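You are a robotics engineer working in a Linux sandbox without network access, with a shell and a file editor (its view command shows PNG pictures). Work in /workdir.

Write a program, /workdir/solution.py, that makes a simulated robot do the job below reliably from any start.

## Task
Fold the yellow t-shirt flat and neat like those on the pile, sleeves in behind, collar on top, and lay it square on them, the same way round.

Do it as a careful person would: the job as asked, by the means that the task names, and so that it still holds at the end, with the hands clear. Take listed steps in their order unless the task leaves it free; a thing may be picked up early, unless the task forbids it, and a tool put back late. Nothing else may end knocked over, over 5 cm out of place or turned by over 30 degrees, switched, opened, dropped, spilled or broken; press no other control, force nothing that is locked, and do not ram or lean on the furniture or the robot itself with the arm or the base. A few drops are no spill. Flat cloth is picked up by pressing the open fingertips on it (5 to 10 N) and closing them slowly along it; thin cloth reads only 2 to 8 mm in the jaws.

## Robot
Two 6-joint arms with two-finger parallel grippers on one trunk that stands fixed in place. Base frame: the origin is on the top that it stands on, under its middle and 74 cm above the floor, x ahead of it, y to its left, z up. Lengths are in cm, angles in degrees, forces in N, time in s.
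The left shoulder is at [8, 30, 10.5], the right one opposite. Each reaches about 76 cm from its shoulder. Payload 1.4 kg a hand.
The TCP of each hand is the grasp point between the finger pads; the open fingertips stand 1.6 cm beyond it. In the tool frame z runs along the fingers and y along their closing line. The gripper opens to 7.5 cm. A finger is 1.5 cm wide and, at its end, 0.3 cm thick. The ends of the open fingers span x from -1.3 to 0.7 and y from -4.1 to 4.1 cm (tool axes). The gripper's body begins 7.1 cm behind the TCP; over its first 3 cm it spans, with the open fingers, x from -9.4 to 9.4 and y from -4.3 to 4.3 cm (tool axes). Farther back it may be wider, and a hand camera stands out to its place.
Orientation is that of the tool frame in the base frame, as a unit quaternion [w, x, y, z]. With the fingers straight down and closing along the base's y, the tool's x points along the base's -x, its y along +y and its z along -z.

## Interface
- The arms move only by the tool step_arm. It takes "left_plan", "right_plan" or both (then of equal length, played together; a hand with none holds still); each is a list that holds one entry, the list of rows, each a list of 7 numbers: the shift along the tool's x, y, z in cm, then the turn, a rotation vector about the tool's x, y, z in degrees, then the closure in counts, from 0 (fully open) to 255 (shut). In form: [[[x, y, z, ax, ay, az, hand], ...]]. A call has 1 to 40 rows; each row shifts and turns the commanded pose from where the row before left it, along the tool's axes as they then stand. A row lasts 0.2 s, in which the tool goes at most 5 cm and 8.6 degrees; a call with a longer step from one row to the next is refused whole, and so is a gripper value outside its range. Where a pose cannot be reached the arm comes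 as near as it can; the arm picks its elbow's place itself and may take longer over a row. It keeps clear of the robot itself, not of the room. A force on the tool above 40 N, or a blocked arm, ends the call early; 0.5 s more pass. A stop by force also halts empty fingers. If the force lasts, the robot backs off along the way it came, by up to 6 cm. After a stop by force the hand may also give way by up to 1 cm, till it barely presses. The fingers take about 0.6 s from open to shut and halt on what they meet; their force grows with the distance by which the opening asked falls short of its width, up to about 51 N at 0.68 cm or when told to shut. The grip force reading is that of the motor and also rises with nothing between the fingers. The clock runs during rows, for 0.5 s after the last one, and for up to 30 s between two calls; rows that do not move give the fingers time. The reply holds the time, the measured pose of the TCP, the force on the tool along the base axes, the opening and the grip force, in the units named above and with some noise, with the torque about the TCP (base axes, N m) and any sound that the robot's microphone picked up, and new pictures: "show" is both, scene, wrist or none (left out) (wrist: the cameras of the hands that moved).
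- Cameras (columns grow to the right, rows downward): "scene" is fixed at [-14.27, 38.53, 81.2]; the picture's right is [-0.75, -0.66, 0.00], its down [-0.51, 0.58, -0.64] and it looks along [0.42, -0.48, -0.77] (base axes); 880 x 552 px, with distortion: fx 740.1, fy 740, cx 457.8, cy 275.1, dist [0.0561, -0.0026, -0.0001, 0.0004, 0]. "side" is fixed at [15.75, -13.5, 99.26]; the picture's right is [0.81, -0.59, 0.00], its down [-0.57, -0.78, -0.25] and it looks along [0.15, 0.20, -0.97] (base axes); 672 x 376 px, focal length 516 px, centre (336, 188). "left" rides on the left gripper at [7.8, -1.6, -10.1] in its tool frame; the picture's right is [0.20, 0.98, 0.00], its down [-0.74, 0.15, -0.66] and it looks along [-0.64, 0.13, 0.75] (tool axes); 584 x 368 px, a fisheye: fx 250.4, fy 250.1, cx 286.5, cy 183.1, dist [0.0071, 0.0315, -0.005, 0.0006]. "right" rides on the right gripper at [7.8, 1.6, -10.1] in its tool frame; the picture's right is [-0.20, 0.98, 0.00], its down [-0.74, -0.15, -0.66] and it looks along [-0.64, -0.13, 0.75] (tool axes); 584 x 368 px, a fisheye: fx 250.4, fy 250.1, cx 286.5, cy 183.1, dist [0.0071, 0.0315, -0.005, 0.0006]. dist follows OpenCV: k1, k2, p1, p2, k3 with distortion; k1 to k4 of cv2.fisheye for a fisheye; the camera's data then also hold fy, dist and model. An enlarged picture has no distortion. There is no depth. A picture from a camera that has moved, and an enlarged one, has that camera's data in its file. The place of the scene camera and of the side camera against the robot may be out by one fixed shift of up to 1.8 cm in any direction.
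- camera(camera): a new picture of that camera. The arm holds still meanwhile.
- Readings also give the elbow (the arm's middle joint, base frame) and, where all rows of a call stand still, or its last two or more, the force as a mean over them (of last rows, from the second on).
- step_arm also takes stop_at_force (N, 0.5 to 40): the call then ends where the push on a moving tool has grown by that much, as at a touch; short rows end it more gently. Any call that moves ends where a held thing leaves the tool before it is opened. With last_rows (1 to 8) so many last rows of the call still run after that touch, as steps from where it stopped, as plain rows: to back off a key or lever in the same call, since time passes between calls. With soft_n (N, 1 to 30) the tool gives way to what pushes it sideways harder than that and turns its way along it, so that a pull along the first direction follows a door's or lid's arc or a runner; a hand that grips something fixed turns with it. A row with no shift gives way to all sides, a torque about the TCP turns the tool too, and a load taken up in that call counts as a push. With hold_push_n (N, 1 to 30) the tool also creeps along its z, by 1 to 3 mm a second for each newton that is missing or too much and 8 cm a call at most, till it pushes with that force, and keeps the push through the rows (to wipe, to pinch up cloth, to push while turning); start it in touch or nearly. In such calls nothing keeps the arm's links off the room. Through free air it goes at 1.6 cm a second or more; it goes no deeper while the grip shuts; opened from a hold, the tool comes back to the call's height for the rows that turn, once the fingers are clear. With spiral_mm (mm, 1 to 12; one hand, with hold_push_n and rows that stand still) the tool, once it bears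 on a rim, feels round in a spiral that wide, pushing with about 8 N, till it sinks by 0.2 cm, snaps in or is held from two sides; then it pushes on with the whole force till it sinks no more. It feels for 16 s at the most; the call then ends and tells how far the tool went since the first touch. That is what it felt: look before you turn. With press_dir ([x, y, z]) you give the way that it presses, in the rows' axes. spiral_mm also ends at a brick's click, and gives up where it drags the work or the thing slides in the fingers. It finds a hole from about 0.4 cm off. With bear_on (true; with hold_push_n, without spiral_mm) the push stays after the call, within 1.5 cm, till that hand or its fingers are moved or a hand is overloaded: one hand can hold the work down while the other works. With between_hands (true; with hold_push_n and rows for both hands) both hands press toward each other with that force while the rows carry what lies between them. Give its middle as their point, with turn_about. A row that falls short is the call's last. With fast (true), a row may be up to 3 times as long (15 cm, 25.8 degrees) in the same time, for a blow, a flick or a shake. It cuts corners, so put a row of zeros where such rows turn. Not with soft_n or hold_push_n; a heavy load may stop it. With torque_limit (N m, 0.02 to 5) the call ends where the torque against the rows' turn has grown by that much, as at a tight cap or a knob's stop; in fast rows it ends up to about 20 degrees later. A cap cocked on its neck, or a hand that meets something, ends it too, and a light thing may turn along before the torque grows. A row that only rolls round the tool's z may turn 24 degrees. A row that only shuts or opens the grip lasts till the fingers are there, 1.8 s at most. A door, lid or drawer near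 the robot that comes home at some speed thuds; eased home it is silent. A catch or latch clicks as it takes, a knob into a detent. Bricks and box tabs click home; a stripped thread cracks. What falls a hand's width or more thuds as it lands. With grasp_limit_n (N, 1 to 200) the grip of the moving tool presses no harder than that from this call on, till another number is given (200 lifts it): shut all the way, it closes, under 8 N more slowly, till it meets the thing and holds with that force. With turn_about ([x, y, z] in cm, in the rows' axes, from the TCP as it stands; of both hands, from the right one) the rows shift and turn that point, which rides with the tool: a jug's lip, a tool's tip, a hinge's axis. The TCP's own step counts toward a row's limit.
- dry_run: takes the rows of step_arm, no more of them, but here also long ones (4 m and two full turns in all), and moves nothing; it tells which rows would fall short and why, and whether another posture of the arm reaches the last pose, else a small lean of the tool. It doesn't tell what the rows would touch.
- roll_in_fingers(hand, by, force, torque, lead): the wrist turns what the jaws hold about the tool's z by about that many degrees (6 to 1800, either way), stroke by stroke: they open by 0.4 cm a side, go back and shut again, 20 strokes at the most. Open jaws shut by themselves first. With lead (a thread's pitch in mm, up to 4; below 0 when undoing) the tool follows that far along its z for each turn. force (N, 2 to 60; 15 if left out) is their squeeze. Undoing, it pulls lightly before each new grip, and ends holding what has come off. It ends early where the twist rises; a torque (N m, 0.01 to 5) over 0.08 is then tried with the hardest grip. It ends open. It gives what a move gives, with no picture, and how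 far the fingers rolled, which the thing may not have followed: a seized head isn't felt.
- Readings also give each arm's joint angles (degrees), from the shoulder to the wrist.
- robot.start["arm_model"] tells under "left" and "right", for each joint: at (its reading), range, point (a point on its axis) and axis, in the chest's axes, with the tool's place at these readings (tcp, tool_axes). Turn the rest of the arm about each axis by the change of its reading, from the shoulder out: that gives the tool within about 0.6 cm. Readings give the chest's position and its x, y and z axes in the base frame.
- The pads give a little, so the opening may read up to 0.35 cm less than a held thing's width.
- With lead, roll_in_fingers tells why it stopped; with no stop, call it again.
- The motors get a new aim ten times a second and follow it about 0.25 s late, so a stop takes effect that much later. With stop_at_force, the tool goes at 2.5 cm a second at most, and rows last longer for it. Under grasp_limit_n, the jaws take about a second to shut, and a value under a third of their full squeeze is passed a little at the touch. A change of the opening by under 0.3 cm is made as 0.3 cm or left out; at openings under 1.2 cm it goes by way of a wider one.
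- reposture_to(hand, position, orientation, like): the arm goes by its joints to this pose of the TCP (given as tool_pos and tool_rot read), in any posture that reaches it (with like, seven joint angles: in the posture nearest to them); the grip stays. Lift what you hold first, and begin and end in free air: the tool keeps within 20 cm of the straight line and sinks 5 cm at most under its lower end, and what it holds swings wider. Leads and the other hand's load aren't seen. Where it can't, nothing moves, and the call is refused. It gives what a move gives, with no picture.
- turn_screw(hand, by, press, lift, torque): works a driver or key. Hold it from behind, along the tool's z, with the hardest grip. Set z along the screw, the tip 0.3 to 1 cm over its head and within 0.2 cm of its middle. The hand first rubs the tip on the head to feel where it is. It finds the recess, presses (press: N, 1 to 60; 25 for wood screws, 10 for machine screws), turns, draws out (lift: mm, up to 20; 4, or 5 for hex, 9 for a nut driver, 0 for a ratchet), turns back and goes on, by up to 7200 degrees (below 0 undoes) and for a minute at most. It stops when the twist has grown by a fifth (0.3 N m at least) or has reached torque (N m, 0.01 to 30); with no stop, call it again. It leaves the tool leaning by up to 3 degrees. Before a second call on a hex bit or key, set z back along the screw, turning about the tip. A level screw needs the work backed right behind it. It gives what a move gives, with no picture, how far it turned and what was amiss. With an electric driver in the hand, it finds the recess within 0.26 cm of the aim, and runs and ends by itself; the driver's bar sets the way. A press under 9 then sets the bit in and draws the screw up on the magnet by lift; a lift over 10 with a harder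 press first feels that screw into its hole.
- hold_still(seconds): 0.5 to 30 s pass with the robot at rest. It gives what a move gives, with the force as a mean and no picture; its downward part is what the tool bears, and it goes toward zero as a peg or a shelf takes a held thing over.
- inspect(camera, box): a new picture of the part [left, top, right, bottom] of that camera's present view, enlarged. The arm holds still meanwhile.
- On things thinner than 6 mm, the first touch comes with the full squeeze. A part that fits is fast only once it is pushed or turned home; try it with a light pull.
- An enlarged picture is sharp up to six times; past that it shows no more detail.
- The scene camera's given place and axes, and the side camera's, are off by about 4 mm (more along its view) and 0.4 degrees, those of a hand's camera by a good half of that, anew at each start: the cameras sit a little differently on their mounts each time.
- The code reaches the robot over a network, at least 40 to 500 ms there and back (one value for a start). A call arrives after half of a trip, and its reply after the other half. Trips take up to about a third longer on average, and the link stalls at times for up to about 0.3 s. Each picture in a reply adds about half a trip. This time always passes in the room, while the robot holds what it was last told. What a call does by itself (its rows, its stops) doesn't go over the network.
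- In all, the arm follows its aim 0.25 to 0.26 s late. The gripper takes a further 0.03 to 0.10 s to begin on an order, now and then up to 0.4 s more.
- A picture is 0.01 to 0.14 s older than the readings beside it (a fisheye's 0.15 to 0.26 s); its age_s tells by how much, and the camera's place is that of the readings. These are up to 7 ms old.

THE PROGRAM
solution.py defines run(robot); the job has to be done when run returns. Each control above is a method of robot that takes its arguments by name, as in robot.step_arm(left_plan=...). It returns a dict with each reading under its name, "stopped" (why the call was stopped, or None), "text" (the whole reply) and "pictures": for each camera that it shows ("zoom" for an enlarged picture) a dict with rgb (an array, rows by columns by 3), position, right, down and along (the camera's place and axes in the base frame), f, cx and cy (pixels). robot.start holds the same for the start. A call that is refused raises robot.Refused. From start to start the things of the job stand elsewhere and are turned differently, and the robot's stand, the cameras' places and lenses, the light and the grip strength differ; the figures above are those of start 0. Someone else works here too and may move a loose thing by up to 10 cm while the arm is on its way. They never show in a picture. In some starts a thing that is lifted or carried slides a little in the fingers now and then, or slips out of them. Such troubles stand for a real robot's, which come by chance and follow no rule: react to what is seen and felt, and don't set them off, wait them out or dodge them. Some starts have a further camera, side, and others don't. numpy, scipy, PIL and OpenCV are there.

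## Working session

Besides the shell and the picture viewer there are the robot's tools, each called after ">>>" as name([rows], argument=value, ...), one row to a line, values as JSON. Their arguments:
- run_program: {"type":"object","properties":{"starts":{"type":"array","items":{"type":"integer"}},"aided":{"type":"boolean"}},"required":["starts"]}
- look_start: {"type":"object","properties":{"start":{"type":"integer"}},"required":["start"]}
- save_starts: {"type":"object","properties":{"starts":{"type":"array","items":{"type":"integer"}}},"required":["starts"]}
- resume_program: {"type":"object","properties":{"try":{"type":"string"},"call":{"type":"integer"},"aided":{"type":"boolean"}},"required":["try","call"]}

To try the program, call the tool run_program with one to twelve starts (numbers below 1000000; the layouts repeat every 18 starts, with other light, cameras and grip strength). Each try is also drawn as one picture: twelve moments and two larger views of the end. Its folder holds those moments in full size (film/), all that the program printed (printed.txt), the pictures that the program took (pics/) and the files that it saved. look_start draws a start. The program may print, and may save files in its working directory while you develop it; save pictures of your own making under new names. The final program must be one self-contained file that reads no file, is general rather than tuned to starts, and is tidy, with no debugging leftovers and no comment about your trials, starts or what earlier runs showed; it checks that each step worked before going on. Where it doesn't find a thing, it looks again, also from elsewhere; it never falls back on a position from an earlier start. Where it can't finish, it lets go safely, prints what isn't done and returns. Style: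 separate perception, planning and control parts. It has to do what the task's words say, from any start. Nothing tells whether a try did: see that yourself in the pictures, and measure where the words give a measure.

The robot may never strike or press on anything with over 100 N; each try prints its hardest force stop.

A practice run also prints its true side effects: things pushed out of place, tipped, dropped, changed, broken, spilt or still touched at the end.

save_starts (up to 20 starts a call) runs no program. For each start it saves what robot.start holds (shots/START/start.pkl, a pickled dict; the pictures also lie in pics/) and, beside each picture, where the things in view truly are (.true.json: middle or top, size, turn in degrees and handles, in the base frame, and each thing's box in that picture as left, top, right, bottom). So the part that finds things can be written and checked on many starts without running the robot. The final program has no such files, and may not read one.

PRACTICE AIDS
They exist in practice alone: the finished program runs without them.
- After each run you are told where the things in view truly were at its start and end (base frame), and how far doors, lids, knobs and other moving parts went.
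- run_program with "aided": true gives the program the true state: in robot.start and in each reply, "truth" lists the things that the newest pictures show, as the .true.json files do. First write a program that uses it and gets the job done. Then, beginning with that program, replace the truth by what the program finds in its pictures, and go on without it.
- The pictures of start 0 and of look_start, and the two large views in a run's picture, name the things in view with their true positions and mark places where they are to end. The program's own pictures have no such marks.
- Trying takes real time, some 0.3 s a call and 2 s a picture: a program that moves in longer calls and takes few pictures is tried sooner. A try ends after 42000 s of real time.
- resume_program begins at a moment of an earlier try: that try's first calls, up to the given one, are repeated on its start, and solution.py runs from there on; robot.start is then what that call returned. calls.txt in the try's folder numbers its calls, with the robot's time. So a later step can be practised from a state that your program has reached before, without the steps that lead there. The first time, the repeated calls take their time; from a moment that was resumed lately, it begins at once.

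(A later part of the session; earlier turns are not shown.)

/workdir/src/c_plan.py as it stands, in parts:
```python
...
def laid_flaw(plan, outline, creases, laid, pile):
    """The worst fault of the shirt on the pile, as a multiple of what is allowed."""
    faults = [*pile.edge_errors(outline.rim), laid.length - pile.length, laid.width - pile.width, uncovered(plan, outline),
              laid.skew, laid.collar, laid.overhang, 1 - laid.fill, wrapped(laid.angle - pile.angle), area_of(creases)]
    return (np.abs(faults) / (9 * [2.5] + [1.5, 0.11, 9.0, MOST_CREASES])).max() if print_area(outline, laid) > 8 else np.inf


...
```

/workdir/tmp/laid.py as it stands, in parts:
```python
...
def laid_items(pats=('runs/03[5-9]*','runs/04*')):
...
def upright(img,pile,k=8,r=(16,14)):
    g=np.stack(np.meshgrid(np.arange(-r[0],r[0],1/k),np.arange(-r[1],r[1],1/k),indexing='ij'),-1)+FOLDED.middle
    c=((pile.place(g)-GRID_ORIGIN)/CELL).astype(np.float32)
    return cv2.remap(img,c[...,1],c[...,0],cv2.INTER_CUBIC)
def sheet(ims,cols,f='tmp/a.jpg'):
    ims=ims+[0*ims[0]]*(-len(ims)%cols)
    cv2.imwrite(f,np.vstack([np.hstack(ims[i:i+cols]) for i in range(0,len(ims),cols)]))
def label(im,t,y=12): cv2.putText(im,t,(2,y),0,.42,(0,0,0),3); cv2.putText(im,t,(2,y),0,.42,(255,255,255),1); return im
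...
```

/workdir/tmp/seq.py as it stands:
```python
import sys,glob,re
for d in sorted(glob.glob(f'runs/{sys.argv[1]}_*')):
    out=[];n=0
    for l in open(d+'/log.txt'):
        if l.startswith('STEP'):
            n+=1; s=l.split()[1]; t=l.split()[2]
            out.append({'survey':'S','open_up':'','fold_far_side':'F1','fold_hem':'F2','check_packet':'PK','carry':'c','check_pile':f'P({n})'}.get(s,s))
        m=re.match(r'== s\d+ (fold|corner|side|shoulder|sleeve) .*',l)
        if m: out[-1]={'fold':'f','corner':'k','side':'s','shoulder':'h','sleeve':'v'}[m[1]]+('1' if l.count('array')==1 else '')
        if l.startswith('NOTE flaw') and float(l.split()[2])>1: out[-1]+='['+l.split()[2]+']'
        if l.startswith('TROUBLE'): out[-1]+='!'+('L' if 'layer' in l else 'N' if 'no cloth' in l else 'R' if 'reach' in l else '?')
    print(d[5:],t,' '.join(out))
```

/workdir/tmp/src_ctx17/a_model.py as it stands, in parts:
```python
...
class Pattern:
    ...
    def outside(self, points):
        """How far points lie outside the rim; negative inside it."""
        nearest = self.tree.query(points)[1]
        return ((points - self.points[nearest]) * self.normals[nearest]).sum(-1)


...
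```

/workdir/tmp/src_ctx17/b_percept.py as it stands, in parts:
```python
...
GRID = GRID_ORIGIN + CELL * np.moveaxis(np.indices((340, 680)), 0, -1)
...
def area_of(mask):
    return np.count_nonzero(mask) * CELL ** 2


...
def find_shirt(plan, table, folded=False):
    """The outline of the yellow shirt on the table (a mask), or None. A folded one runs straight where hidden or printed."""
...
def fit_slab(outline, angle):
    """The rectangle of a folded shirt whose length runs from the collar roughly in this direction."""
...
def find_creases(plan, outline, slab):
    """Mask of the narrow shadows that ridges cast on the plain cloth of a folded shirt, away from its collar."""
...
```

```bash
cd /workdir && sed -i '/while len(aims) > 2 and turnover._passes_foot/d' src/d_control.py && python build.py && python tmp/res.py 053 | cut -c1-200; python tmp/seq.py 053 | cut -c1-330
```

```text
## runs/053_start342 
   slab [34.9 22.9] -112.8 packet 21.0x18.5 tp-1.0 sk0.4 ov0.3 f0.95 c-1.0
   NOTE turnover (1, 45, 0, (0.0))
   shut [ 10.4 -22.5   2.2] 0.79 [  1.7 -13.3   1.2] [  2.3 -22.2   2.4] [  9.7 -11.6   0.5] [ 11.4 -21.1   2. ] [  0.7 -18.8   0.3]
   stands [ 9.8 -1.9 10.5] 0.74 [  1.2 -10.2   4.1] [ 1.5 -3.1 10.2] [  9.1 -11.9   4.5] [10.4 -2.9  9.4] [-0.1 -6.   5.7]
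   down [9.9 4.5 6.5] 0.74 [ 1.4 -5.6  5.2] [1.6 3.6 6.4] [ 9.2 -7.   6.3] [10.7  3.3  5.3] [ 0.2 -1.4  4.2]
   NOTE slide 0.0
   TRUE edges [ 1.4  1.2 -2.7  1.2] centre [0.1 0. ] neck [ 0.1 -0.6] hem [ 1.4 -5.4] [1.7 5.8] top 9.1
   NOTE edges [-1.7 -0.4 -1.9  1.9] creases 25.1875 flaw 2.29
   TRUE edges [ 1.4  1.2 -2.6  1.3] centre [0.2 0.1] neck [ 0.2 -0.5] hem [ 1.3 -5.3] [1.7 5.8] top 8.2
   NOTE edges [-1.7 -0.7 -1.5  1.6] creases 15.8125 flaw 1.44
   TRUE edges [ 1.4  1.1 -2.5  1.3] centre [0.2 0.1] neck [ 0.1 -0.2] hem [ 1.4 -5.3] [1.7 5.8] top 8.1
   NOTE edges [-1.5 -0.7 -1.6  1.4] creases 16.0 flaw 1.45
   TRUE edges [ 1.3  1.2 -2.4  1.5] centre [0.2 0.7] neck [1.4 3.4] hem [ 1.2 -5.1] [1.7 6.1] top 8.6
   NOTE edges [-1.  -0.3 -1.   1.9] creases 7.6875 flaw 0.75
## runs/053_start343 
   slab [ 35.3 -22.3] 109.7 packet 20.8x20.0 tp0.1 sk-0.5 ov0.6 f0.95 c-1.0
   NOTE turnover (1, 40, 30, (0.0))
   shut [ 11.8 -25.2   2.4] 0.76 [  3.4 -14.9   1.7] [  3.9 -24.1   1. ] [ 10.7 -17.    1.8] [ 10.5 -23.4   0.3] [  2.3 -21.9   0.2]
   stands [10.7 -2.1  9.4] 0.76 [  3.  -10.4   3.3] [ 3.4 -3.2  8.2] [10.5 -9.1  4.6] [10.  -4.3  7.9] [ 2.2 -5.3  6.1]
   PILE [-0.1  0.3] 0.0
   down [10.4  4.6  6.2] 0.76 [ 2.8 -7.7  4.5] [3.  3.3 5.2] [10.3 -3.8  4.8] [9.9 2.  5.5] [2.  0.2 4.9]
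   NOTE slide 0.0
   TRUE edges [ 2.9 -0.8 -0.3  0.6] centre [ 1.4 -0.1] neck [ 2.1 -0.1] hem [ 2.9 -8. ] [3.1 3.2] top 9.3
   NOTE edges [-0.4 -1.6  0.1  1.8] creases 15.6875 flaw 1.43
   TRUE edges [ 2.9 -0.8 -0.4  0.8] centre [1.4 0.1] neck [2.  0.1] hem [ 2.9 -8. ] [3.1 3.3] top 8.0
   NOTE edges [-0.  -1.4  0.4  1.8] creases 6.6875 flaw 1.03
   TRUE edges [ 1.9 -0.8 -0.4  0.8] centre [1.4 0.2] neck [1.9 0.4] hem [ 2.8 -8. ] [3.1 3.4] top 7.7
   NOTE edges [-0.  -1.3  0.2  1.8] creases 7.1875 flaw 0.97
   TRUE edges [ 1.8 -0.7 -0.6  0.8] centre [1.5 0.4] neck [2.  0.9] hem [ 2.8 -8. ] [3.1 3.4] top 7.9
   NOTE edges [-0.3 -1.1  0.2  1.9] creases 3.625 flaw 0.85
## runs/053_start344 
   slab [36.6 21.7] -114.3 packet 21.5x19.1 tp-0.6 sk0.4 ov0.2 f0.95 c-1.4
   NOTE turnover (1, 45, 0, (7.5))
   shut [ 18.4 -24.4   2.1] 0.87 [  9.9 -13.5   0.5] [  9.7 -24.3   1.4] [ 19.1 -14.3   0.7] [ 17.8 -23.6   1.7] [ 10.1 -21.4   0.2]
   stands [10.1 -2.6 10.5] 0.85 [  1.2 -11.5   3.1] [ 1.5 -2.9  9.8] [ 10.7 -10.8   3.7] [ 9.5 -3.1  9.5] [ 1.8 -5.4  6.9]
   down [9.9 3.7 6.7] 0.85 [ 1.4 -7.2  5.7] [1.4 3.7 5.8] [10.8 -6.4  5.8] [9.4 3.1 5.6] [ 1.7 -0.2  4.9]
   NOTE slide 0.4685651080399783
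   TRUE edges [ 1.6  0.8 -1.4  0.8] centre [0.9 0.2] neck [1.8 0.7] hem [ 1.4 -6.4] [1.5 5.4] top 9.5
   NOTE edges [-0.8 -0.8 -0.3  0.7] creases 17.75 flaw 1.61
   TRUE edges [ 1.6  0.9 -1.   0.8] centre [1.  0.3] neck [1.8 0.8] hem [ 1.4 -6.3] [1.5 5.4] top 8.4
   NOTE edges [-0.8 -0.9  0.2  0.5] creases 6.0625 flaw 0.59
   TRUE edges [ 1.6  0.9 -0.9  0.8] centre [1.  0.3] neck [1.8 0.9] hem [ 1.4 -6.3] [1.5 5.4] top 8.2
   NOTE edges [-0.7 -0.7  0.3  0.7] creases 5.5625 flaw 0.59
## runs/053_start345 
   slab [35.5 23.3] -104.9 packet 21.9x19.0 tp-0.4 sk0.4 ov0.5 f0.95 c-0.8
   NOTE turnover (1, 45, 30, (-3.0))
   shut [ 10.6 -24.4   2.2] 0.88 [  2.6 -16.2   0.9] [  2.3 -22.9   1.1] [  8.1 -15.1   0.5] [  8.4 -24.4   2.5] [ -0.2 -21.6   0.5]
   stands [11.8 -2.1 10. ] 0.82 [  4.  -10.5   4.2] [ 3.7 -2.6  6. ] [  9.7 -11.2   3.9] [ 9.2 -2.8  9.3] [ 1.2 -6.1  4.9]
   down [11.4  4.4  6.3] 0.82 [ 4.  -5.7  4.9] [3.  1.4 4.4] [ 9.8 -6.5  5.7] [9.  3.5 5.5] [ 0.7 -1.7  4.3]
   NOTE slide 0.0
   TRUE edges [ 1.6 -1.1 -0.9  0.2] centre [ 1.1 -0.4] neck [ 0.7 -1.6] hem [ 4.  -5.7] [3.1 1.3] top 8.7
   NOTE edges [-1.  -1.2 -0.   0.6] creases 5.8125 flaw 0.53
   TRUE edges [ 1.6 -1.1 -0.9  0.2] centre [ 1.1 -0.4] neck [ 0.7 -1.6] hem [ 4.  -5.7] [3.1 1.3] top 8.7
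   NOTE edges [-1.  -1.2  0.1  0.7] creases 5.0625 flaw 0.5
   TRUE edges [ 1.6 -1.1 -0.9  0.2] centre [ 1.1 -0.4] neck [ 0.7 -1.6] hem [ 4.  -5.7] [3.1 1.3] top 8.7
   NOTE edges [-1.1 -1.1  0.1  0.8] creases 4.6875 flaw 0.5
## runs/053_start346 
   slab [ 35.6 -21.8] 109.6 packet 22.3x18.4 tp0.1 sk-0.3 ov0.6 f0.95 c-1.4
   NOTE turnover (1, 45, 0, (3.0))
   shut [ 14.  -23.1   2.1] 0.91 [  5.8 -16.    1.6] [  6.1 -21.5   2.1] [ 12.5 -11.9   1.2] [ 13.5 -21.7   1.6] [  3.8 -21.4   0.4]
   stands [10.2 -2.5 10.4] 0.86 [ 2.7 -7.8  5. ] [ 3.  -2.4  9.1] [  9.9 -10.4   3.6] [10.4 -3.1  9.7] [ 1.3 -3.7  7. ]
   down [10.3  3.8  6.4] 0.86 [ 3.  -3.2  4.3] [3.3 4.  5.1] [10.2 -6.   5.4] [10.7  3.2  5.8] [1.4 1.6 4.3]
   NOTE slide 0.0
   TRUE edges [-0.1  1.4 -0.7  1.2] centre [1.6 1.5] neck [1.5 2.4] hem [ 3.  -2.7] [3.5 4.9] top 8.6
   NOTE edges [-0.5  0.4  0.6  1.8] creases 19.0 flaw 1.73
   TRUE edges [-0.1  1.4 -0.7  1.2] centre [1.7 1.5] neck [1.5 2.4] hem [ 3.  -2.7] [3.5 4.9] top 8.4
   NOTE edges [-0.3  0.4  1.1  1.9] creases 10.1875 flaw 0.93
   TRUE edges [-0.1  1.4 -0.7  1.2] centre [1.7 1.5] neck [1.5 2.4] hem [ 3.  -2.7] [3.5 4.9] top 8.4
   NOTE edges [-0.2  0.4  1.1  1.9] creases 6.8125 flaw 0.74
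## runs/053_start347 
   slab [ 36.  -21.5] 113.4 packet 22.1x18.5 tp-0.3 sk-1.3 ov0.5 f0.96 c-0.2
   NOTE turnover (1, 45, -10, (9.0))
   shut [ 18.6 -23.2   2. ] 0.86 [ 10.8 -15.5   0.9] [ 11.6 -21.5   2.8] [ 17.  -14.1   0.9] [ 17.4 -22.7   2.1] [  8.7 -19.7   0.2]
   stands [ 8.9 -2.3 10.3] 0.84 [ 3.4 -9.7  4.1] [ 3.5 -1.7  8. ] [ 10.  -10.3   4.1] [ 9.  -3.3  9.4] [ 1.6 -6.   4.3]
   down [8.6 4.3 6.4] 0.84 [ 3.7 -5.4  4.3] [3.2 3.7 4.6] [10.1 -5.1  5.2] [9.  3.4 5.6] [ 1.2 -2.3  4.3]
   NOTE slide 0.08101176787821951
   TRUE edges [ 1.3 -0.   1.   0.5] centre [1.7 0.4] neck [ 1.3 -1.5] hem [ 3.7 -5.1] [3.3 4. ] top 8.5
   NOTE edges [-1.1 -2.   2.   1.1] creases 10.9375 flaw 0.99
   TRUE edges [1.2 0.2 1.  0.7] centre [1.6 0.5] neck [ 1.2 -1.3] hem [ 3.7 -5.1] [3.3 3.9] top 7.8
   NOTE edges [-0.9 -2.   2.   1.2] creases 3.125 flaw 0.8
## runs/053_start349 Traceback (most recent call last):
  File "<frozen runpy>", line 203, in _run_module_as_main
  File "<frozen runpy>", line 88, in _run_code
  File "solution.py", line 2011, in run
    job.work()
    ~~~~~~~~^^
  File "solution.py", line 1776, in work
    following, self.misses = step(), 0
                             ~~~~^^
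  File "solution.py", line 1972, in carry
    self._note_pile(self.moves.turn_over(self.turnover, packet, self.trim[1]))
                    ~~~~~~~~~~~~~~~~~~~~^^^^^^^^^^^^^^^^^^^^^^^^^^^^^^^^^^^^^
  File "solution.py", line 1714, in turn_over
    self.arms.move(*(Leg({hand: aim}, 11) for aim in aims))
    ~~~~~~~~~~~~~~^^^^^^^^^^^^^^^^^^^^^^^^^^^^^^^^^^^^^^^^^
  File "solution.py", line 1498, in move
    for first in range(0, len(rows[hands[0]]), 40):
                                   ~~~~~^^^
IndexError: list index out of range
   slab [ 36.  -24.2] 110.2 packet 21.3x18.4 tp-1.3 sk-1.7 ov0.9 f0.94 c-1.0
   NOTE turnover (1, 45, 0, (16.5))
   shut [ 29.1 -22.4   2.2] 0.88 [ 20.1 -11.9   1.6] [ 22.4 -21.5   2. ] [ 28.  -13.4   1.1] [ 28.4 -21.7   2.3] [ 19.6 -19.6   0.2]
   stands [ 20.7 -12.7   9.7] 0.83 [13.4 -9.9  1.2] [ 14.1 -13.8   8.6] [ 20.7 -12.9   0.9] [ 19.4 -12.8   9.2] [ 14.1 -15.4   4.1]
   PILE [-0.3  0.2] -1.0
   stands [12.6 -3.1 12.7] 0.83 [ 9.7 -8.5  1.6] [ 5.8 -4.4 12.3] [13.  -8.8  5.9] [11.5 -3.5 12.1] [ 4.8 -7.   7.9]
   PILE [-0.3  0.2] -2.0
   stands [9.1 1.9 8.2] 0.81 [ 3.9 -9.5  3. ] [2.4 1.5 8.5] [ 8.7 -6.   5.5] [8.2 1.5 7.7] [ 0.8 -2.4  5.5]
## runs/053_start351 Traceback (most recent call last):
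  File "<frozen runpy>", line 203, in _run_module_as_main
  File "<frozen runpy>", line 88, in _run_code
  File "solution.py", line 2011, in run
    job.work()
    ~~~~~~~~^^
  File "solution.py", line 1776, in work
    following, self.misses = step(), 0
                             ~~~~^^
  File "solution.py", line 1972, in carry
    self._note_pile(self.moves.turn_over(self.turnover, packet, self.trim[1]))
                    ~~~~~~~~~~~~~~~~~~~~^^^^^^^^^^^^^^^^^^^^^^^^^^^^^^^^^^^^^
  File "solution.py", line 1714, in turn_over
    self.arms.move(*(Leg({hand: aim}, 11) for aim in aims))
    ~~~~~~~~~~~~~~^^^^^^^^^^^^^^^^^^^^^^^^^^^^^^^^^^^^^^^^^
  File "solution.py", line 1498, in move
    for first in range(0, len(rows[hands[0]]), 40):
                                   ~~~~~^^^
IndexError: list index out of range
   slab [35.7 22.1] -112.7 packet 21.7x18.8 tp0.4 sk0.8 ov0.3 f0.96 c-0.2
   NOTE turnover (-1, 45, 10, (-18.0))
   shut [ -5.9 -24.4   2.2] 0.87 [-14.5 -16.2   0.6] [-14.8 -24.1   0.7] [ -7.7 -16.6   1.1] [ -8.1 -23.9   1.8] [-16.4 -21.3   0.2]
   stands [  2.7 -14.1   9.3] 0.83 [ -5.7 -21.2   4. ] [ -6.1 -14.    6.7] [ -0.2 -17.9   2.7] [  0.5 -14.2   8.3] [ -7.2 -17.5   4. ]
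   stands [ 9.8 -3.9 12.3] 0.83 [ 0.5 -7.9  4. ] [ 0.9 -4.1  9.2] [  7.1 -10.2   7.3] [ 7.4 -3.8 11. ] [ 0.3 -4.4  5.1]
   stands [12.8  1.8  8. ] 0.83 [ 4.4 -6.4  4.8] [ 4.3 -0.7  4.6] [11.4 -5.9  7.2] [10.5  1.5  6.3] [ 3.9 -2.8  4.3]
## runs/053_start353 
   slab [ 36.  -22.5] 113.0 packet 21.1x19.1 tp-1.4 sk-0.5 ov0.6 f0.96 c-0.2
   NOTE turnover (1, 35, 20, (0.0))
   shut [ 11.1 -24.    2.5] 0.9 [  3.  -15.1   0.6] [  2.6 -20.6   0.4] [  9.2 -14.4   1. ] [ 10.  -22.1   0.4] [  1.7 -19.4   0.2]
   stands [10.4 -2.2  9.5] 0.86 [  3.1 -10.8   4.6] [ 3.2 -4.2  5.9] [  9.3 -10.8   3.6] [10.1 -5.1  7.9] [ 2.  -7.2  6.1]
   down [10.5  3.9  6.9] 0.86 [ 3.  -5.2  5.4] [3.  0.9 4.9] [ 9.2 -6.   5.2] [10.3  1.1  6.1] [ 2.2 -1.2  4.6]
   NOTE slide 0.0
   TRUE edges [ 3.  -1.3 -0.6 -1.3] centre [ 1.3 -1.4] neck [ 2.1 -1.1] hem [ 3.  -5.1] [3. 1.] top 8.3
   NOTE edges [-0.2 -2.6  0.5 -0.7] creases 10.125 flaw 1.04
   TRUE edges [ 3.  -1.3 -0.6 -1.3] centre [ 1.3 -1.4] neck [ 2.1 -1.1] hem [ 3.  -5.1] [3. 1.] top 8.3
   NOTE edges [-0.1 -2.6  0.5 -0.7] creases 6.0 flaw 1.04
   TRUE edges [ 3.  -1.3 -0.6 -1.3] centre [ 1.3 -1.4] neck [ 2.1 -1.1] hem [ 3.  -5.1] [3. 1.] top 8.3
   NOTE edges [-0.1 -2.6  0.7 -0.6] creases 6.0625 flaw 1.04
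   slab [38.2 19. ] -111.9 packet 22.7x18.6 tp0.2 sk-0.4 ov0.3 f0.97 c-0.2
   NOTE turnover (1, 35, 20, (0.0))
   shut [ 12.  -23.3   2.7] 0.94 [  4.1 -15.7   1.4] [  4.9 -22.    1.2] [  8.9 -14.3   1. ] [  9.  -23.7   2.8] [  0.9 -19.5   0.2]
   PILE [-0.1  0.2] 0.0
   stands [11.5 -2.1  9.6] 0.86 [ 4.5 -9.2  4.5] [ 5.3 -2.3  7.7] [  9.6 -11.1   4.3] [ 9.1 -1.9 10.8] [ 1.8 -6.6  4.5]
   PILE [-0.1  0.3] 1.0
   down [11.5  4.8  6.7] 0.86 [ 5.  -3.4  4.8] [5.5 4.1 4.7] [10.  -5.   6.4] [9.4 5.8 7. ] [ 1.9 -1.3  4.3]
   NOTE slide 0.0
   TRUE edges [2.1 0.5 0.  0.3] centre [2. 1.] neck [ 1.9 -1.4] hem [ 5.  -3.6] [5.6 4. ] top 9.3
   NOTE edges [-0.   0.3  1.   1.9] creases 15.875 flaw 1.44
   TRUE edges [2.1 0.5 0.  0.3] centre [2. 1.] neck [ 1.9 -1.4] hem [ 5.  -3.6] [5.6 4. ] top 9.3
   NOTE edges [-0.   0.6  1.1  2.1] creases 9.875 flaw 0.9
   TRUE edges [2.1 0.5 0.  0.3] centre [2. 1.] neck [ 1.9 -1.4] hem [ 5.  -3.6] [5.6 4. ] top 9.3
   NOTE edges [-0.   0.6  1.1  2.2] creases 6.6875 flaw 0.89
## runs/053_start355 
   slab [38.5 19.2] -115.4 packet 23.0x18.2 tp1.3 sk-0.1 ov0.2 f0.96 c-0.4
   NOTE turnover (1, 30, 30, (0.0))
   shut [ 11.3 -23.3   2.8] 0.93 [  3.9 -15.8   1.5] [  4.2 -22.    2.6] [ 10.  -15.2   1.2] [  9.8 -24.2   4.1] [  0.  -20.5   0.2]
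   PILE [-0.1  0.1] 0.0
   stands [11.6 -2.1 10.5] 0.89 [ 4.9 -8.4  5. ] [ 5.6 -0.4  9.8] [11.  -9.4  5.5] [10.6 -0.8 13.3] [ 2.3 -4.7  5.5]
   down [11.   3.8  5.8] 0.87 [ 4.8 -4.4  4.8] [5.3 4.9 4.5] [11.2 -4.7  6. ] [10.3  6.8  7.1] [ 1.5 -0.8  4.3]
   NOTE slide 0.0
   TRUE edges [-0.5  2.   0.1  0.6] centre [1.9 1. ] neck [ 1.4 -0.8] hem [ 4.8 -4.5] [5.2 4.9] top 8.2
   NOTE edges [-1.1  1.5  0.6  2.1] creases 19.5625 flaw 1.78
   TRUE edges [-0.5  2.   0.1  0.7] centre [1.9 1. ] neck [ 1.2 -0.6] hem [ 4.8 -4.5] [5.1 5. ] top 8.0
   NOTE edges [-0.8  1.7  0.9  2.3] creases 12.8125 flaw 1.16
   TRUE edges [-0.5  2.   0.1  0.7] centre [1.9 1. ] neck [ 1.2 -0.6] hem [ 4.8 -4.5] [5.  4.9] top 8.0
   NOTE edges [-0.8  1.7  0.9  2.3] creases 11.1875 flaw 1.02
   TRUE edges [-0.5  2.   0.1  0.7] centre [1.9 1. ] neck [ 1.2 -0.6] hem [ 4.8 -4.5] [5.  4.9] top 8.0
   NOTE edges [-0.9  1.8  0.8  2.3] creases 8.0 flaw 0.92
## runs/053_start359 Not done: cap.
## runs/053_start369 Traceback (most recent call last):
  File "<frozen runpy>", line 203, in _run_module_as_main
  File "<frozen runpy>", line 88, in _run_code
  File "solution.py", line 2011, in run
    job.work()
    ~~~~~~~~^^
  File "solution.py", line 1776, in work
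    following, self.misses = step(), 0
                             ~~~~^^
  File "solution.py", line 1972, in carry
    self._note_pile(self.moves.turn_over(self.turnover, packet, self.trim[1]))
                    ~~~~~~~~~~~~~~~~~~~~^^^^^^^^^^^^^^^^^^^^^^^^^^^^^^^^^^^^^
  File "solution.py", line 1714, in turn_over
    self.arms.move(*(Leg({hand: aim}, 11) for aim in aims))
    ~~~~~~~~~~~~~~^^^^^^^^^^^^^^^^^^^^^^^^^^^^^^^^^^^^^^^^^
  File "solution.py", line 1498, in move
    for first in range(0, len(rows[hands[0]]), 40):
                                   ~~~~~^^^
IndexError: list index out of range
   slab [ 37.  -22.2] 115.0 packet 22.8x18.5 tp-0.2 sk-0.0 ov0.4 f0.96 c-0.4
   NOTE turnover (-1, 45, 0, (-19.5))
   shut [ -6.7 -24.8   2.2] 0.87 [-15.7 -16.9   1.5] [-14.8 -24.3   1.3] [ -9.8 -15.5   1.1] [ -9.8 -24.7   1.9] [-18.2 -21.8   0.2]
   stands [  3.6 -14.3  10. ] 0.84 [ -5.3 -19.8   3.9] [ -4.4 -14.3   7.8] [ -0.3 -17.3   1.8] [  0.4 -14.6   9.2] [ -7.4 -16.2   3.9]
   stands [10.2 -4.9 12.6] 0.84 [ 1.2 -8.9  2.8] [ 2.1 -4.8 10. ] [  7.2 -10.5   5. ] [ 6.8 -5.3 11.5] [-0.5 -6.5  5.5]
   stands [13.7  1.1  8.3] 0.84 [ 5.1 -8.4  4.3] [5.9 0.4 4.9] [11.8 -7.3  5.5] [10.3  0.5  6.9] [ 3.  -4.3  4.3]
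053_start342 547.8 S k1 k1 k1 k s!N s h f f F1[1.35] f s v1 k s!? s h f F1 F1 F2[1.06] k1 k k s f F1 F2 F2 PK c c c c P(36) P(37) P(38) P(39)
053_start343 407.4 S k1 k1 k s s!R f F1 F1[1.07] f f F1 F1[1.01] f f F1 F1 F2 F2 PK c c c P(24) P(25) P(26) P(27)
053_start344 405.0 S k1 k1 k s k k k k k s f f F1 F1 F2 F2 PK c c c P(22) P(23) P(24)
053_start345 441.0 S k1 k1 s s k k k k s v1 k s f F1 F1 F2 F2 PK c c c c P(24) P(25) P(26)
053_start346 269.3 S k1 k1 k1 k s f f F1 F1 F2 F2 PK c c c c P(18) P(19) P(20)
053_start347 370.2 S k1 k1 k s k k k k!R k s s f F1 F1 F2 F2 PK c c c P(22) P(23)
053_start349 513.6 S k1 k1 k1 k k k!R k!R h!R k1 k k s h s f!L s f!L v1 k s k h s f f F1 F1 F2 F2 PK c c c c
053_start351 298.9 S k1 k1 k s!R s!R h k s k s f f F1 F1 F2 F2 PK c c c
053_start353 710.2 S k1 k1 k s s f F1 F1 F2 F2 PK c c c P(16) P(17) P(18) k1 k k k k1 k s s h f F1 F1 F2 F2 F2 PK c c c P(38) P(39) P(40)
053_start355 499.1 S k1 k1!N k1 k1 k k s h s f!L s f!L v1 k s f!L f f!L s f f F1 F2 F2 PK c c c c P(31) P(32) P(33) P(34)
053_start359 565.7 S k1 k1 k s s f!L h f!L f f!L s f!L v1 k s s f!L h f!L f f!L f F1[3.42] s v1 k!R s s f!L h f!L f s s 
053_start369 267.6 S k1 k1 k s s f f F1 F1 F2 F2 PK c c c
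```

View /workdir/tmp/a.jpg

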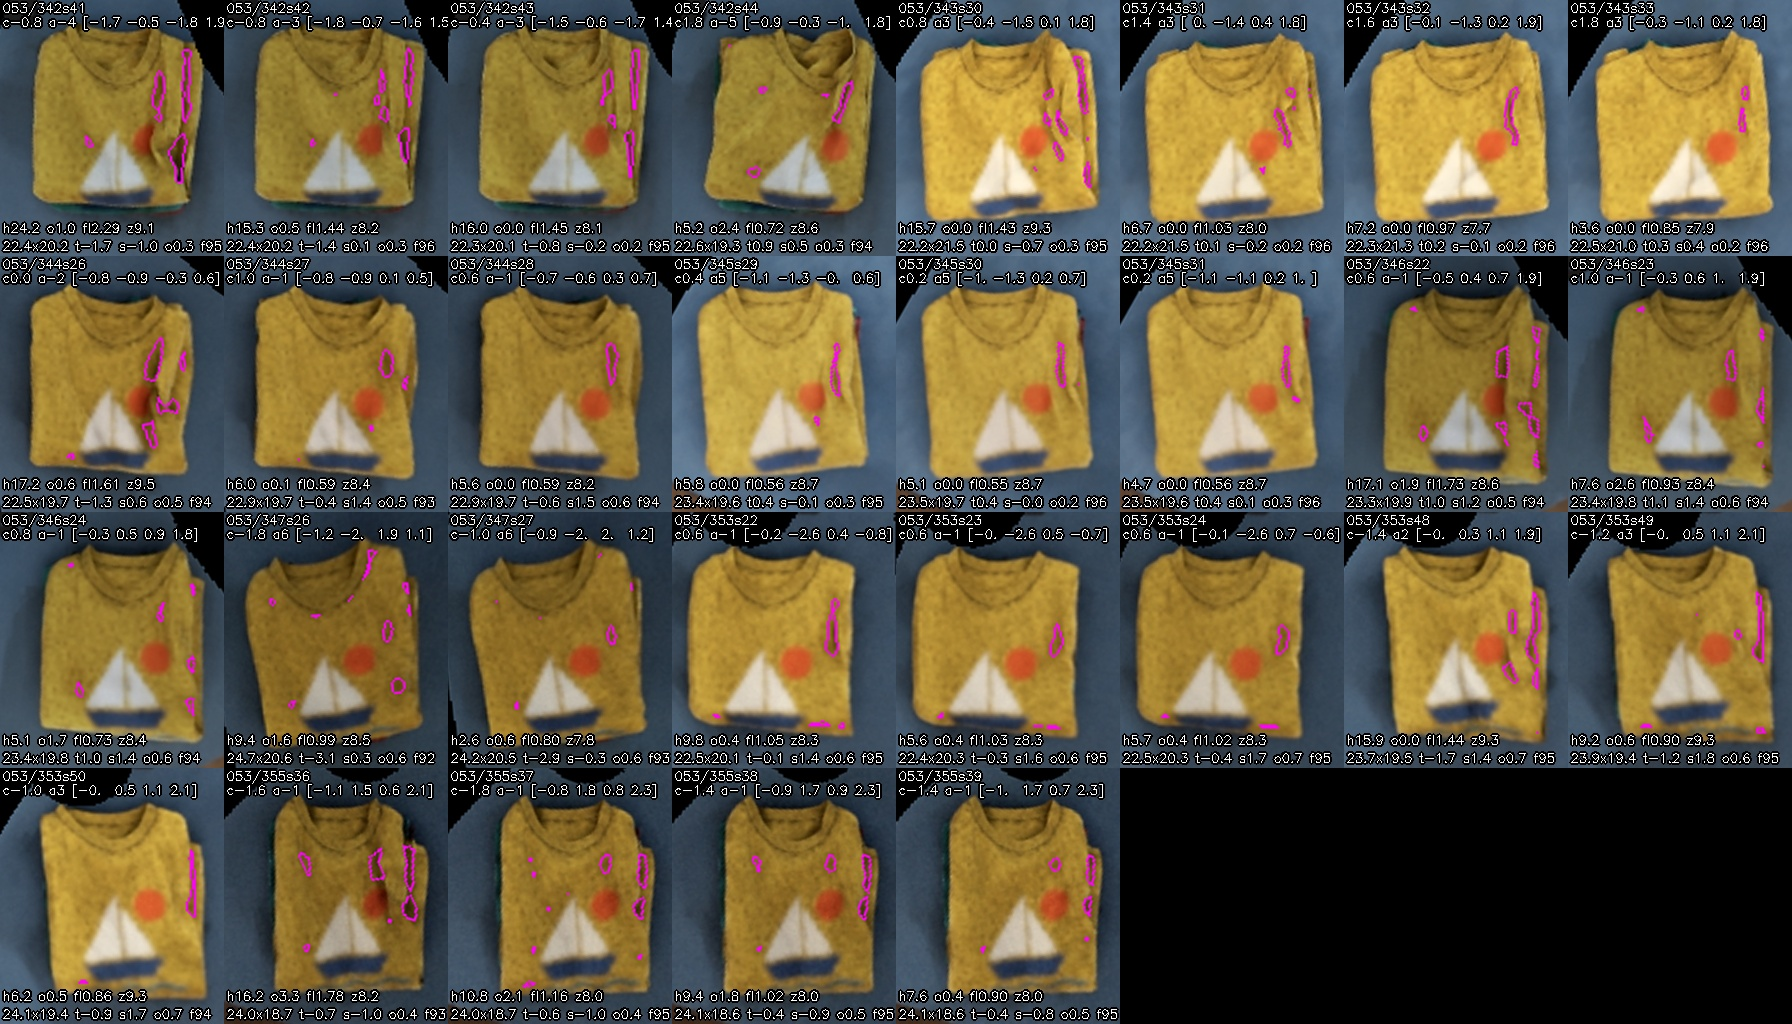

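```bash
cd /workdir && for s in 342 343 344 345 346 347 353 355; do echo "## $s $(grep 'NOTE z0' runs/053_start$s/log.txt | cut -c1-16 | tr '\n' ' ') $(grep 'NOTE correction' runs/053_start$s/log.txt | tail -1)"; grep -E "aim \[.* 12\.5 .* 4\.5\]" runs/053_start$s/log.txt | cut -c1-150 | head -2; done; sed -n '/^def find_creases/,/^def /p;/^def fit_slab/,/^def /p;/^def collar/,/^def /p' src/b_percept.py; grep -n "^def \|^class " src/b_percept.py
```

```text
## 342 NOTE z0 0.060344  NOTE correction [-4.9 -5.6  0.7 -4.   3.   1.3]
    left aim [34.1 64.5 12.5 87.2  0.   0.   4.5] err [ 0.3 -0.  -4. ] w 4.48 F [4.0, 4.2, 1.8]
    left aim [34.1 64.5 12.5 87.2  0.   0.   4.5] err [ 0.3  0.  -1.4] w 4.48 F [-0.2, -0.4, -1.6]
## 343 NOTE z0 1.094949  NOTE correction [ 1.3 -8.5  0.6 -7.2  1.1  1.3]
    left aim [36.7 51.1 12.5 98.9  0.   0.   4.5] err [ 0.5  0.2 -2.8] w 4.5 F [-1.6, -1.7, -1.3]
    left aim [36.7 51.1 12.5 98.9  0.   0.   4.5] err [ 0.4  0.2 -0.2] w 4.5 F [-1.3, -1.2, -1.2]
## 344 NOTE z0 0.298950  NOTE correction [-3.3 -4.8 -0.5 -4.1  2.   1.6]
    left aim [33.8 67.2 12.5 79.8  0.   0.   4.5] err [ 0.3 -0.3 -3.6] w 4.51 F [-0.4, -2.1, -1.7]
    left aim [33.8 67.2 12.5 79.8  0.   0.   4.5] err [ 0.3 -0.3 -0.5] w 4.51 F [4.7, 4.3, 1.9]
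## 345 NOTE z0 0.460354  NOTE correction [ 2.2 -3.8  1.9 -4.8 -0.7  0.7]
    left aim [ 27.9  69.3  12.5 119.9   0.    0.    4.5] err [ 0.  -0.  -3.6] w 4.49 F [-1.0, -2.3, -1.5]
    left aim [ 27.9  69.3  12.5 119.9   0.    0.    4.5] err [-0.2 -0.1 -0.5] w 4.49 F [1.9, 3.6, 2.3]
## 346 NOTE z0 0.363549  NOTE correction [-3.  -6.9 -2.2 -5.   1.9  2.1]
    left aim [44.  48.6 12.5 60.6  0.   0.   4.5] err [ 0.3 -0.4 -3.6] w 4.5 F [-0.8, -0.1, -1.9]
    left aim [44.  48.6 12.5 60.6  0.   0.   4.5] err [ 0.2 -0.3 -0.6] w 4.5 F [2.3, 0.4, 0.9]
## 347 NOTE z0 -0.07430  NOTE correction [-1.9  2.7 -1.1  1.   1.1  1. ]
    left aim [27.1 69.7 12.5 85.   0.   0.   4.5] err [ 0.1  0.4 -4.9] w 4.56 F [-2.6, -5.2, -1.8]
    left aim [27.1 69.7 12.5 85.   0.   0.   4.5] err [-0.1 -0.2 -0.8] w 4.56 F [0.6, 0.2, 1.1]
## 353 NOTE z0 1.292575 NOTE z0 1.249085  NOTE correction [ 0.  -7.9 -2.4 -5.5  0.4  2. ]
    left aim [36.1 47.1 12.5 90.6  0.   0.   4.5] err [ 0.6  0.  -2.6] w 4.52 F [-2.6, -0.8, -2.2]
    left aim [36.1 47.1 12.5 90.6  0.   0.   4.5] err [ 0.5 -0.1  0.2] w 4.52 F [-3.8, -2.4, -1.9]
## 355 NOTE z0 1.212374  NOTE correction [ 1.1 -7.9 -0.6 -6.3  1.1  1. ]
    left aim [ 34.1  50.4  12.5 110.4   0.    0.    4.5] err [ 0.6  0.4 -2.4] w 4.5 F [-2.3, -1.6, -1.5]
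    left aim [ 34.1  50.4  12.5 110.4   0.    0.    4.5] err [0.5 0.3 0.4] w 4.5 F [-3.2, -2.5, -1.2]
def fit_slab(outline, angle):
    """The rectangle of a folded shirt whose length runs from the collar roughly in this direction."""
    frame = Frame(GRID[outline.mask].mean(0), angle)
    for _ in range(3):
        (x, y), facing = frame.local(outline.rim).T, turned(outline.normals, -frame.angle)
        sides = [(side * facing[:, 1] > 0.8) & (side * y > 0) for side in (1, -1)]
        (left_slope, left), (right_slope, right) = (median_line(x[side], y[side]) for side in sides)
        frame = Frame(frame.place([0, (left + right) / 2]), frame.angle + np.degrees((left_slope + right_slope) / 2))
    end = (facing[:, 0] > 0.8) & (x > 0)
    skew, far = median_line(y[end], x[end])
    near = np.sort(x)[2]
    slab = Slab(frame.place([near, 0]), frame.angle, far - near, left - right)
    slab.taper, slab.skew = (left_slope - right_slope) * slab.length, skew * slab.width
    slab.overhang = slab.outside(outline.rim).max()
    slab.fill = outline.mask[slab.outside(GRID) < 0].mean()
    slab.collar = local_shift(outline, slab, length(OPEN.points) < 7.5, 4.6)[1]
    return slab


def find_creases(plan, outline, slab):
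def find_creases(plan, outline, slab):
    """Mask of the narrow shadows that ridges cast on the plain cloth of a folded shirt, away from its collar."""
    colours = Colours(plan.rgb)
    plain = grown(outline.mask & colours.yellow & plan.seen, -0.75) & (length((slab.local(GRID) - [0.5, slab.collar]) * [1, 1.1]) > 8.0)

    def brightness(reach):
        total, weight = (cv2.GaussianBlur(np.float32(layer), (0, 0), reach / CELL) for layer in (plain * np.log(colours.value), plain))
        return total / (weight + 1e-6)

    return plain & (brightness(1.5) - brightness(0.45) > 0.06)


def uncovered(plan, outline):
12:def sampled(image, pixels):
18:def on_grid(layer, points):
24:def grown(mask, by):
30:def largest_patch(mask):
35:def hull_of(mask):
40:def depth_of(mask):
45:def area_of(mask):
49:def balanced(rgb):
59:class Colours:
73:def camera_shift(view):
98:def unblocked(view, balls):
110:class PlanView:
127:def find_table(plan):
139:class Outline:
160:def outline_of(mask, seen, ink, z):
168:def find_shirt(plan, table, folded=False):
187:class Frame:
200:class Match(Frame):
206:def likely_placings(pattern, rim, normals, count=70):
224:def settle(points, normals, outline, origins, angles, tolerance=0.7):
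240:def match_pattern(pattern, outline, print_bonus=3.0):
260:def recognise(outline):
266:def follow(frame, before, part, after, shift):
274:def print_area(outline, frame):
279:def local_shift(outline, frame, part, reach):
289:class Slab(Frame):
330:def median_line(x, y):
337:def folded_edge(outline, frame, side):
344:def fit_slab(outline, angle):
363:def find_creases(plan, outline, slab):
375:def uncovered(plan, outline):
381:def relocate(slab, outline):
393:def pile_outline(plan):
405:def find_pile(plan, angle=None):
412:def camera_error(view, pile):
426:def pile_slide(plan, pile, side):
433:def moved_pile(plan, pile):
```

```bash
cd /workdir && cat tmp/res.py; ls runs | cut -d_ -f1 | uniq -c | tail -22 | tr '\n' ' '; df -h . | tail -1
```

```text
exec(open('tmp/laid.py').read())
import ast
ims=[]
for d in sorted(glob.glob(f'runs/{sys.argv[1]}_*')):
    L=open(d+'/log.txt').read().split('\n'); print('##',d,open(d+'/printed.txt').read().strip() if os.path.exists(d+'/printed.txt') else '')
    first=None; on=False
    for i,l in enumerate(L):
        m=re.match(r'\s+truth pile (\[.*\]) (\S+)',l)
        if m:
            pile=Slab(np.zeros(2),0).moved(np.array(eval(m[1])[:2]),float(m[2])-90)
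            if first: print('   PILE',first.local(pile.middle())-FOLDED.middle,wrapped(pile.angle-first.angle))
            first=first or pile
        if re.search(r'slab.* packet',l) or l.startswith(('NOTE turnover','NOTE slide','NOTE edges')) or on and l.startswith('TROUBLE'): print('  ',l.strip()[:130].replace('np.float64',''))
        m=re.match(r'== h \d+ (stands|down|shut) tip \[(.*)\] (\S+)',l)
        if m:
            on=True; t=[x for x in L[:i] if x.startswith('      truth [')][-1]; P=np.array(eval(t[12:t.index(' neck')])+[eval(t[t.index('neck')+5:t.index(' open')])])
            tip=np.array(m[2].split(),float); print('  ',m[1],np.r_[first.local(tip),tip[2]],m[3],*np.c_[first.local(P),P[:,2]])
        if 'ON PILE' in l and ' laid ' in L[i-1]:
            T=ast.literal_eval(l[l.index('{'):]); own=np.array(ast.literal_eval(l[11:l.index('{')]))
            print('   TRUE edges',pile.edge_errors(np.array(T['corners'])),'centre',pile.local(np.array(T['centre']))-FOLDED.middle,'neck',own[4],'hem',own[0],own[1],'top',T['top_z'])
for n,p,pile,tr in laid_items((f'runs/{sys.argv[1]}_*',)):
    o=find_shirt(p,pile.outside(GRID)<16,folded=True); s=fit_slab(o,pile.angle)
    c=find_creases(p,o,s); way=-(1 if pile.local([32,0])[1]>0 else -1)
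    held=c&(way*pile.local(GRID)[...,1]>-1)
    im=p.rgb[...,::-1].copy(); im[c&~grown(c,-0.25)]=(255,0,255)
    im=upright(im,pile); label(im,n); label(im,f'h{area_of(held):.1f} o{area_of(c&~held):.1f} fl{laid_flaw(p,o,c,s,pile):.2f} z{re.search("top_z.: ([0-9.]+)",tr)[1] if "top_z" in tr else ""}',232); label(im,f'{s.length:.1f}x{s.width:.1f} t{s.taper:.1f} s{s.skew:.1f} o{s.overhang:.1f} f{s.fill*100:.0f}',250); label(im,f'c{s.collar:.1f} a{wrapped(s.angle-pile.angle):.0f} {pile.edge_errors(o.rim)}'.replace('  ',' '),26)
    ims.append(im)
if ims: sheet(ims,8)
      1 032       1 033       1 034       1 035       1 036       1 037       1 038       6 039      12 040      12 041       1 042      12 043       1 044       1 045      12 046      12 047       1 048       1 049       1 050       1 051       1 052      12 053 /dev/vda        252G  6.0G   76G   8% /
```

```bash
cd /workdir && cat > tmp/q10.py <<'E'
exec(open('tmp/laid.py').read())
ims=[]
for n,p,pile,tr in laid_items(('runs/04[0-9]_*','runs/05*')):
    o=find_shirt(p,pile.outside(GRID)<16,folded=True); s=fit_slab(o,pile.angle)
    c=find_creases(p,o,s); inner=c&(s.outside(GRID)<-2.25)
    a,b=area_of(c),area_of(inner)
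    f0=laid_flaw(p,o,c&False,s,pile)
    if f0<1.3 and a>8:
        im=p.rgb[...,::-1].copy()
        im=upright(im,pile); label(im,n); label(im,f'{a:.1f} in{b:.1f} fl{f0:.2f} z{re.search("top_z.: ([0-9.]+)",tr)[1] if "top_z" in tr else ""}',250)
        ims.append((b,im))
ims.sort(key=lambda t:t[0]); print(len(ims))
sheet([i for _,i in ims][:40],8)
E
python tmp/q10.py
```

```text
60
```

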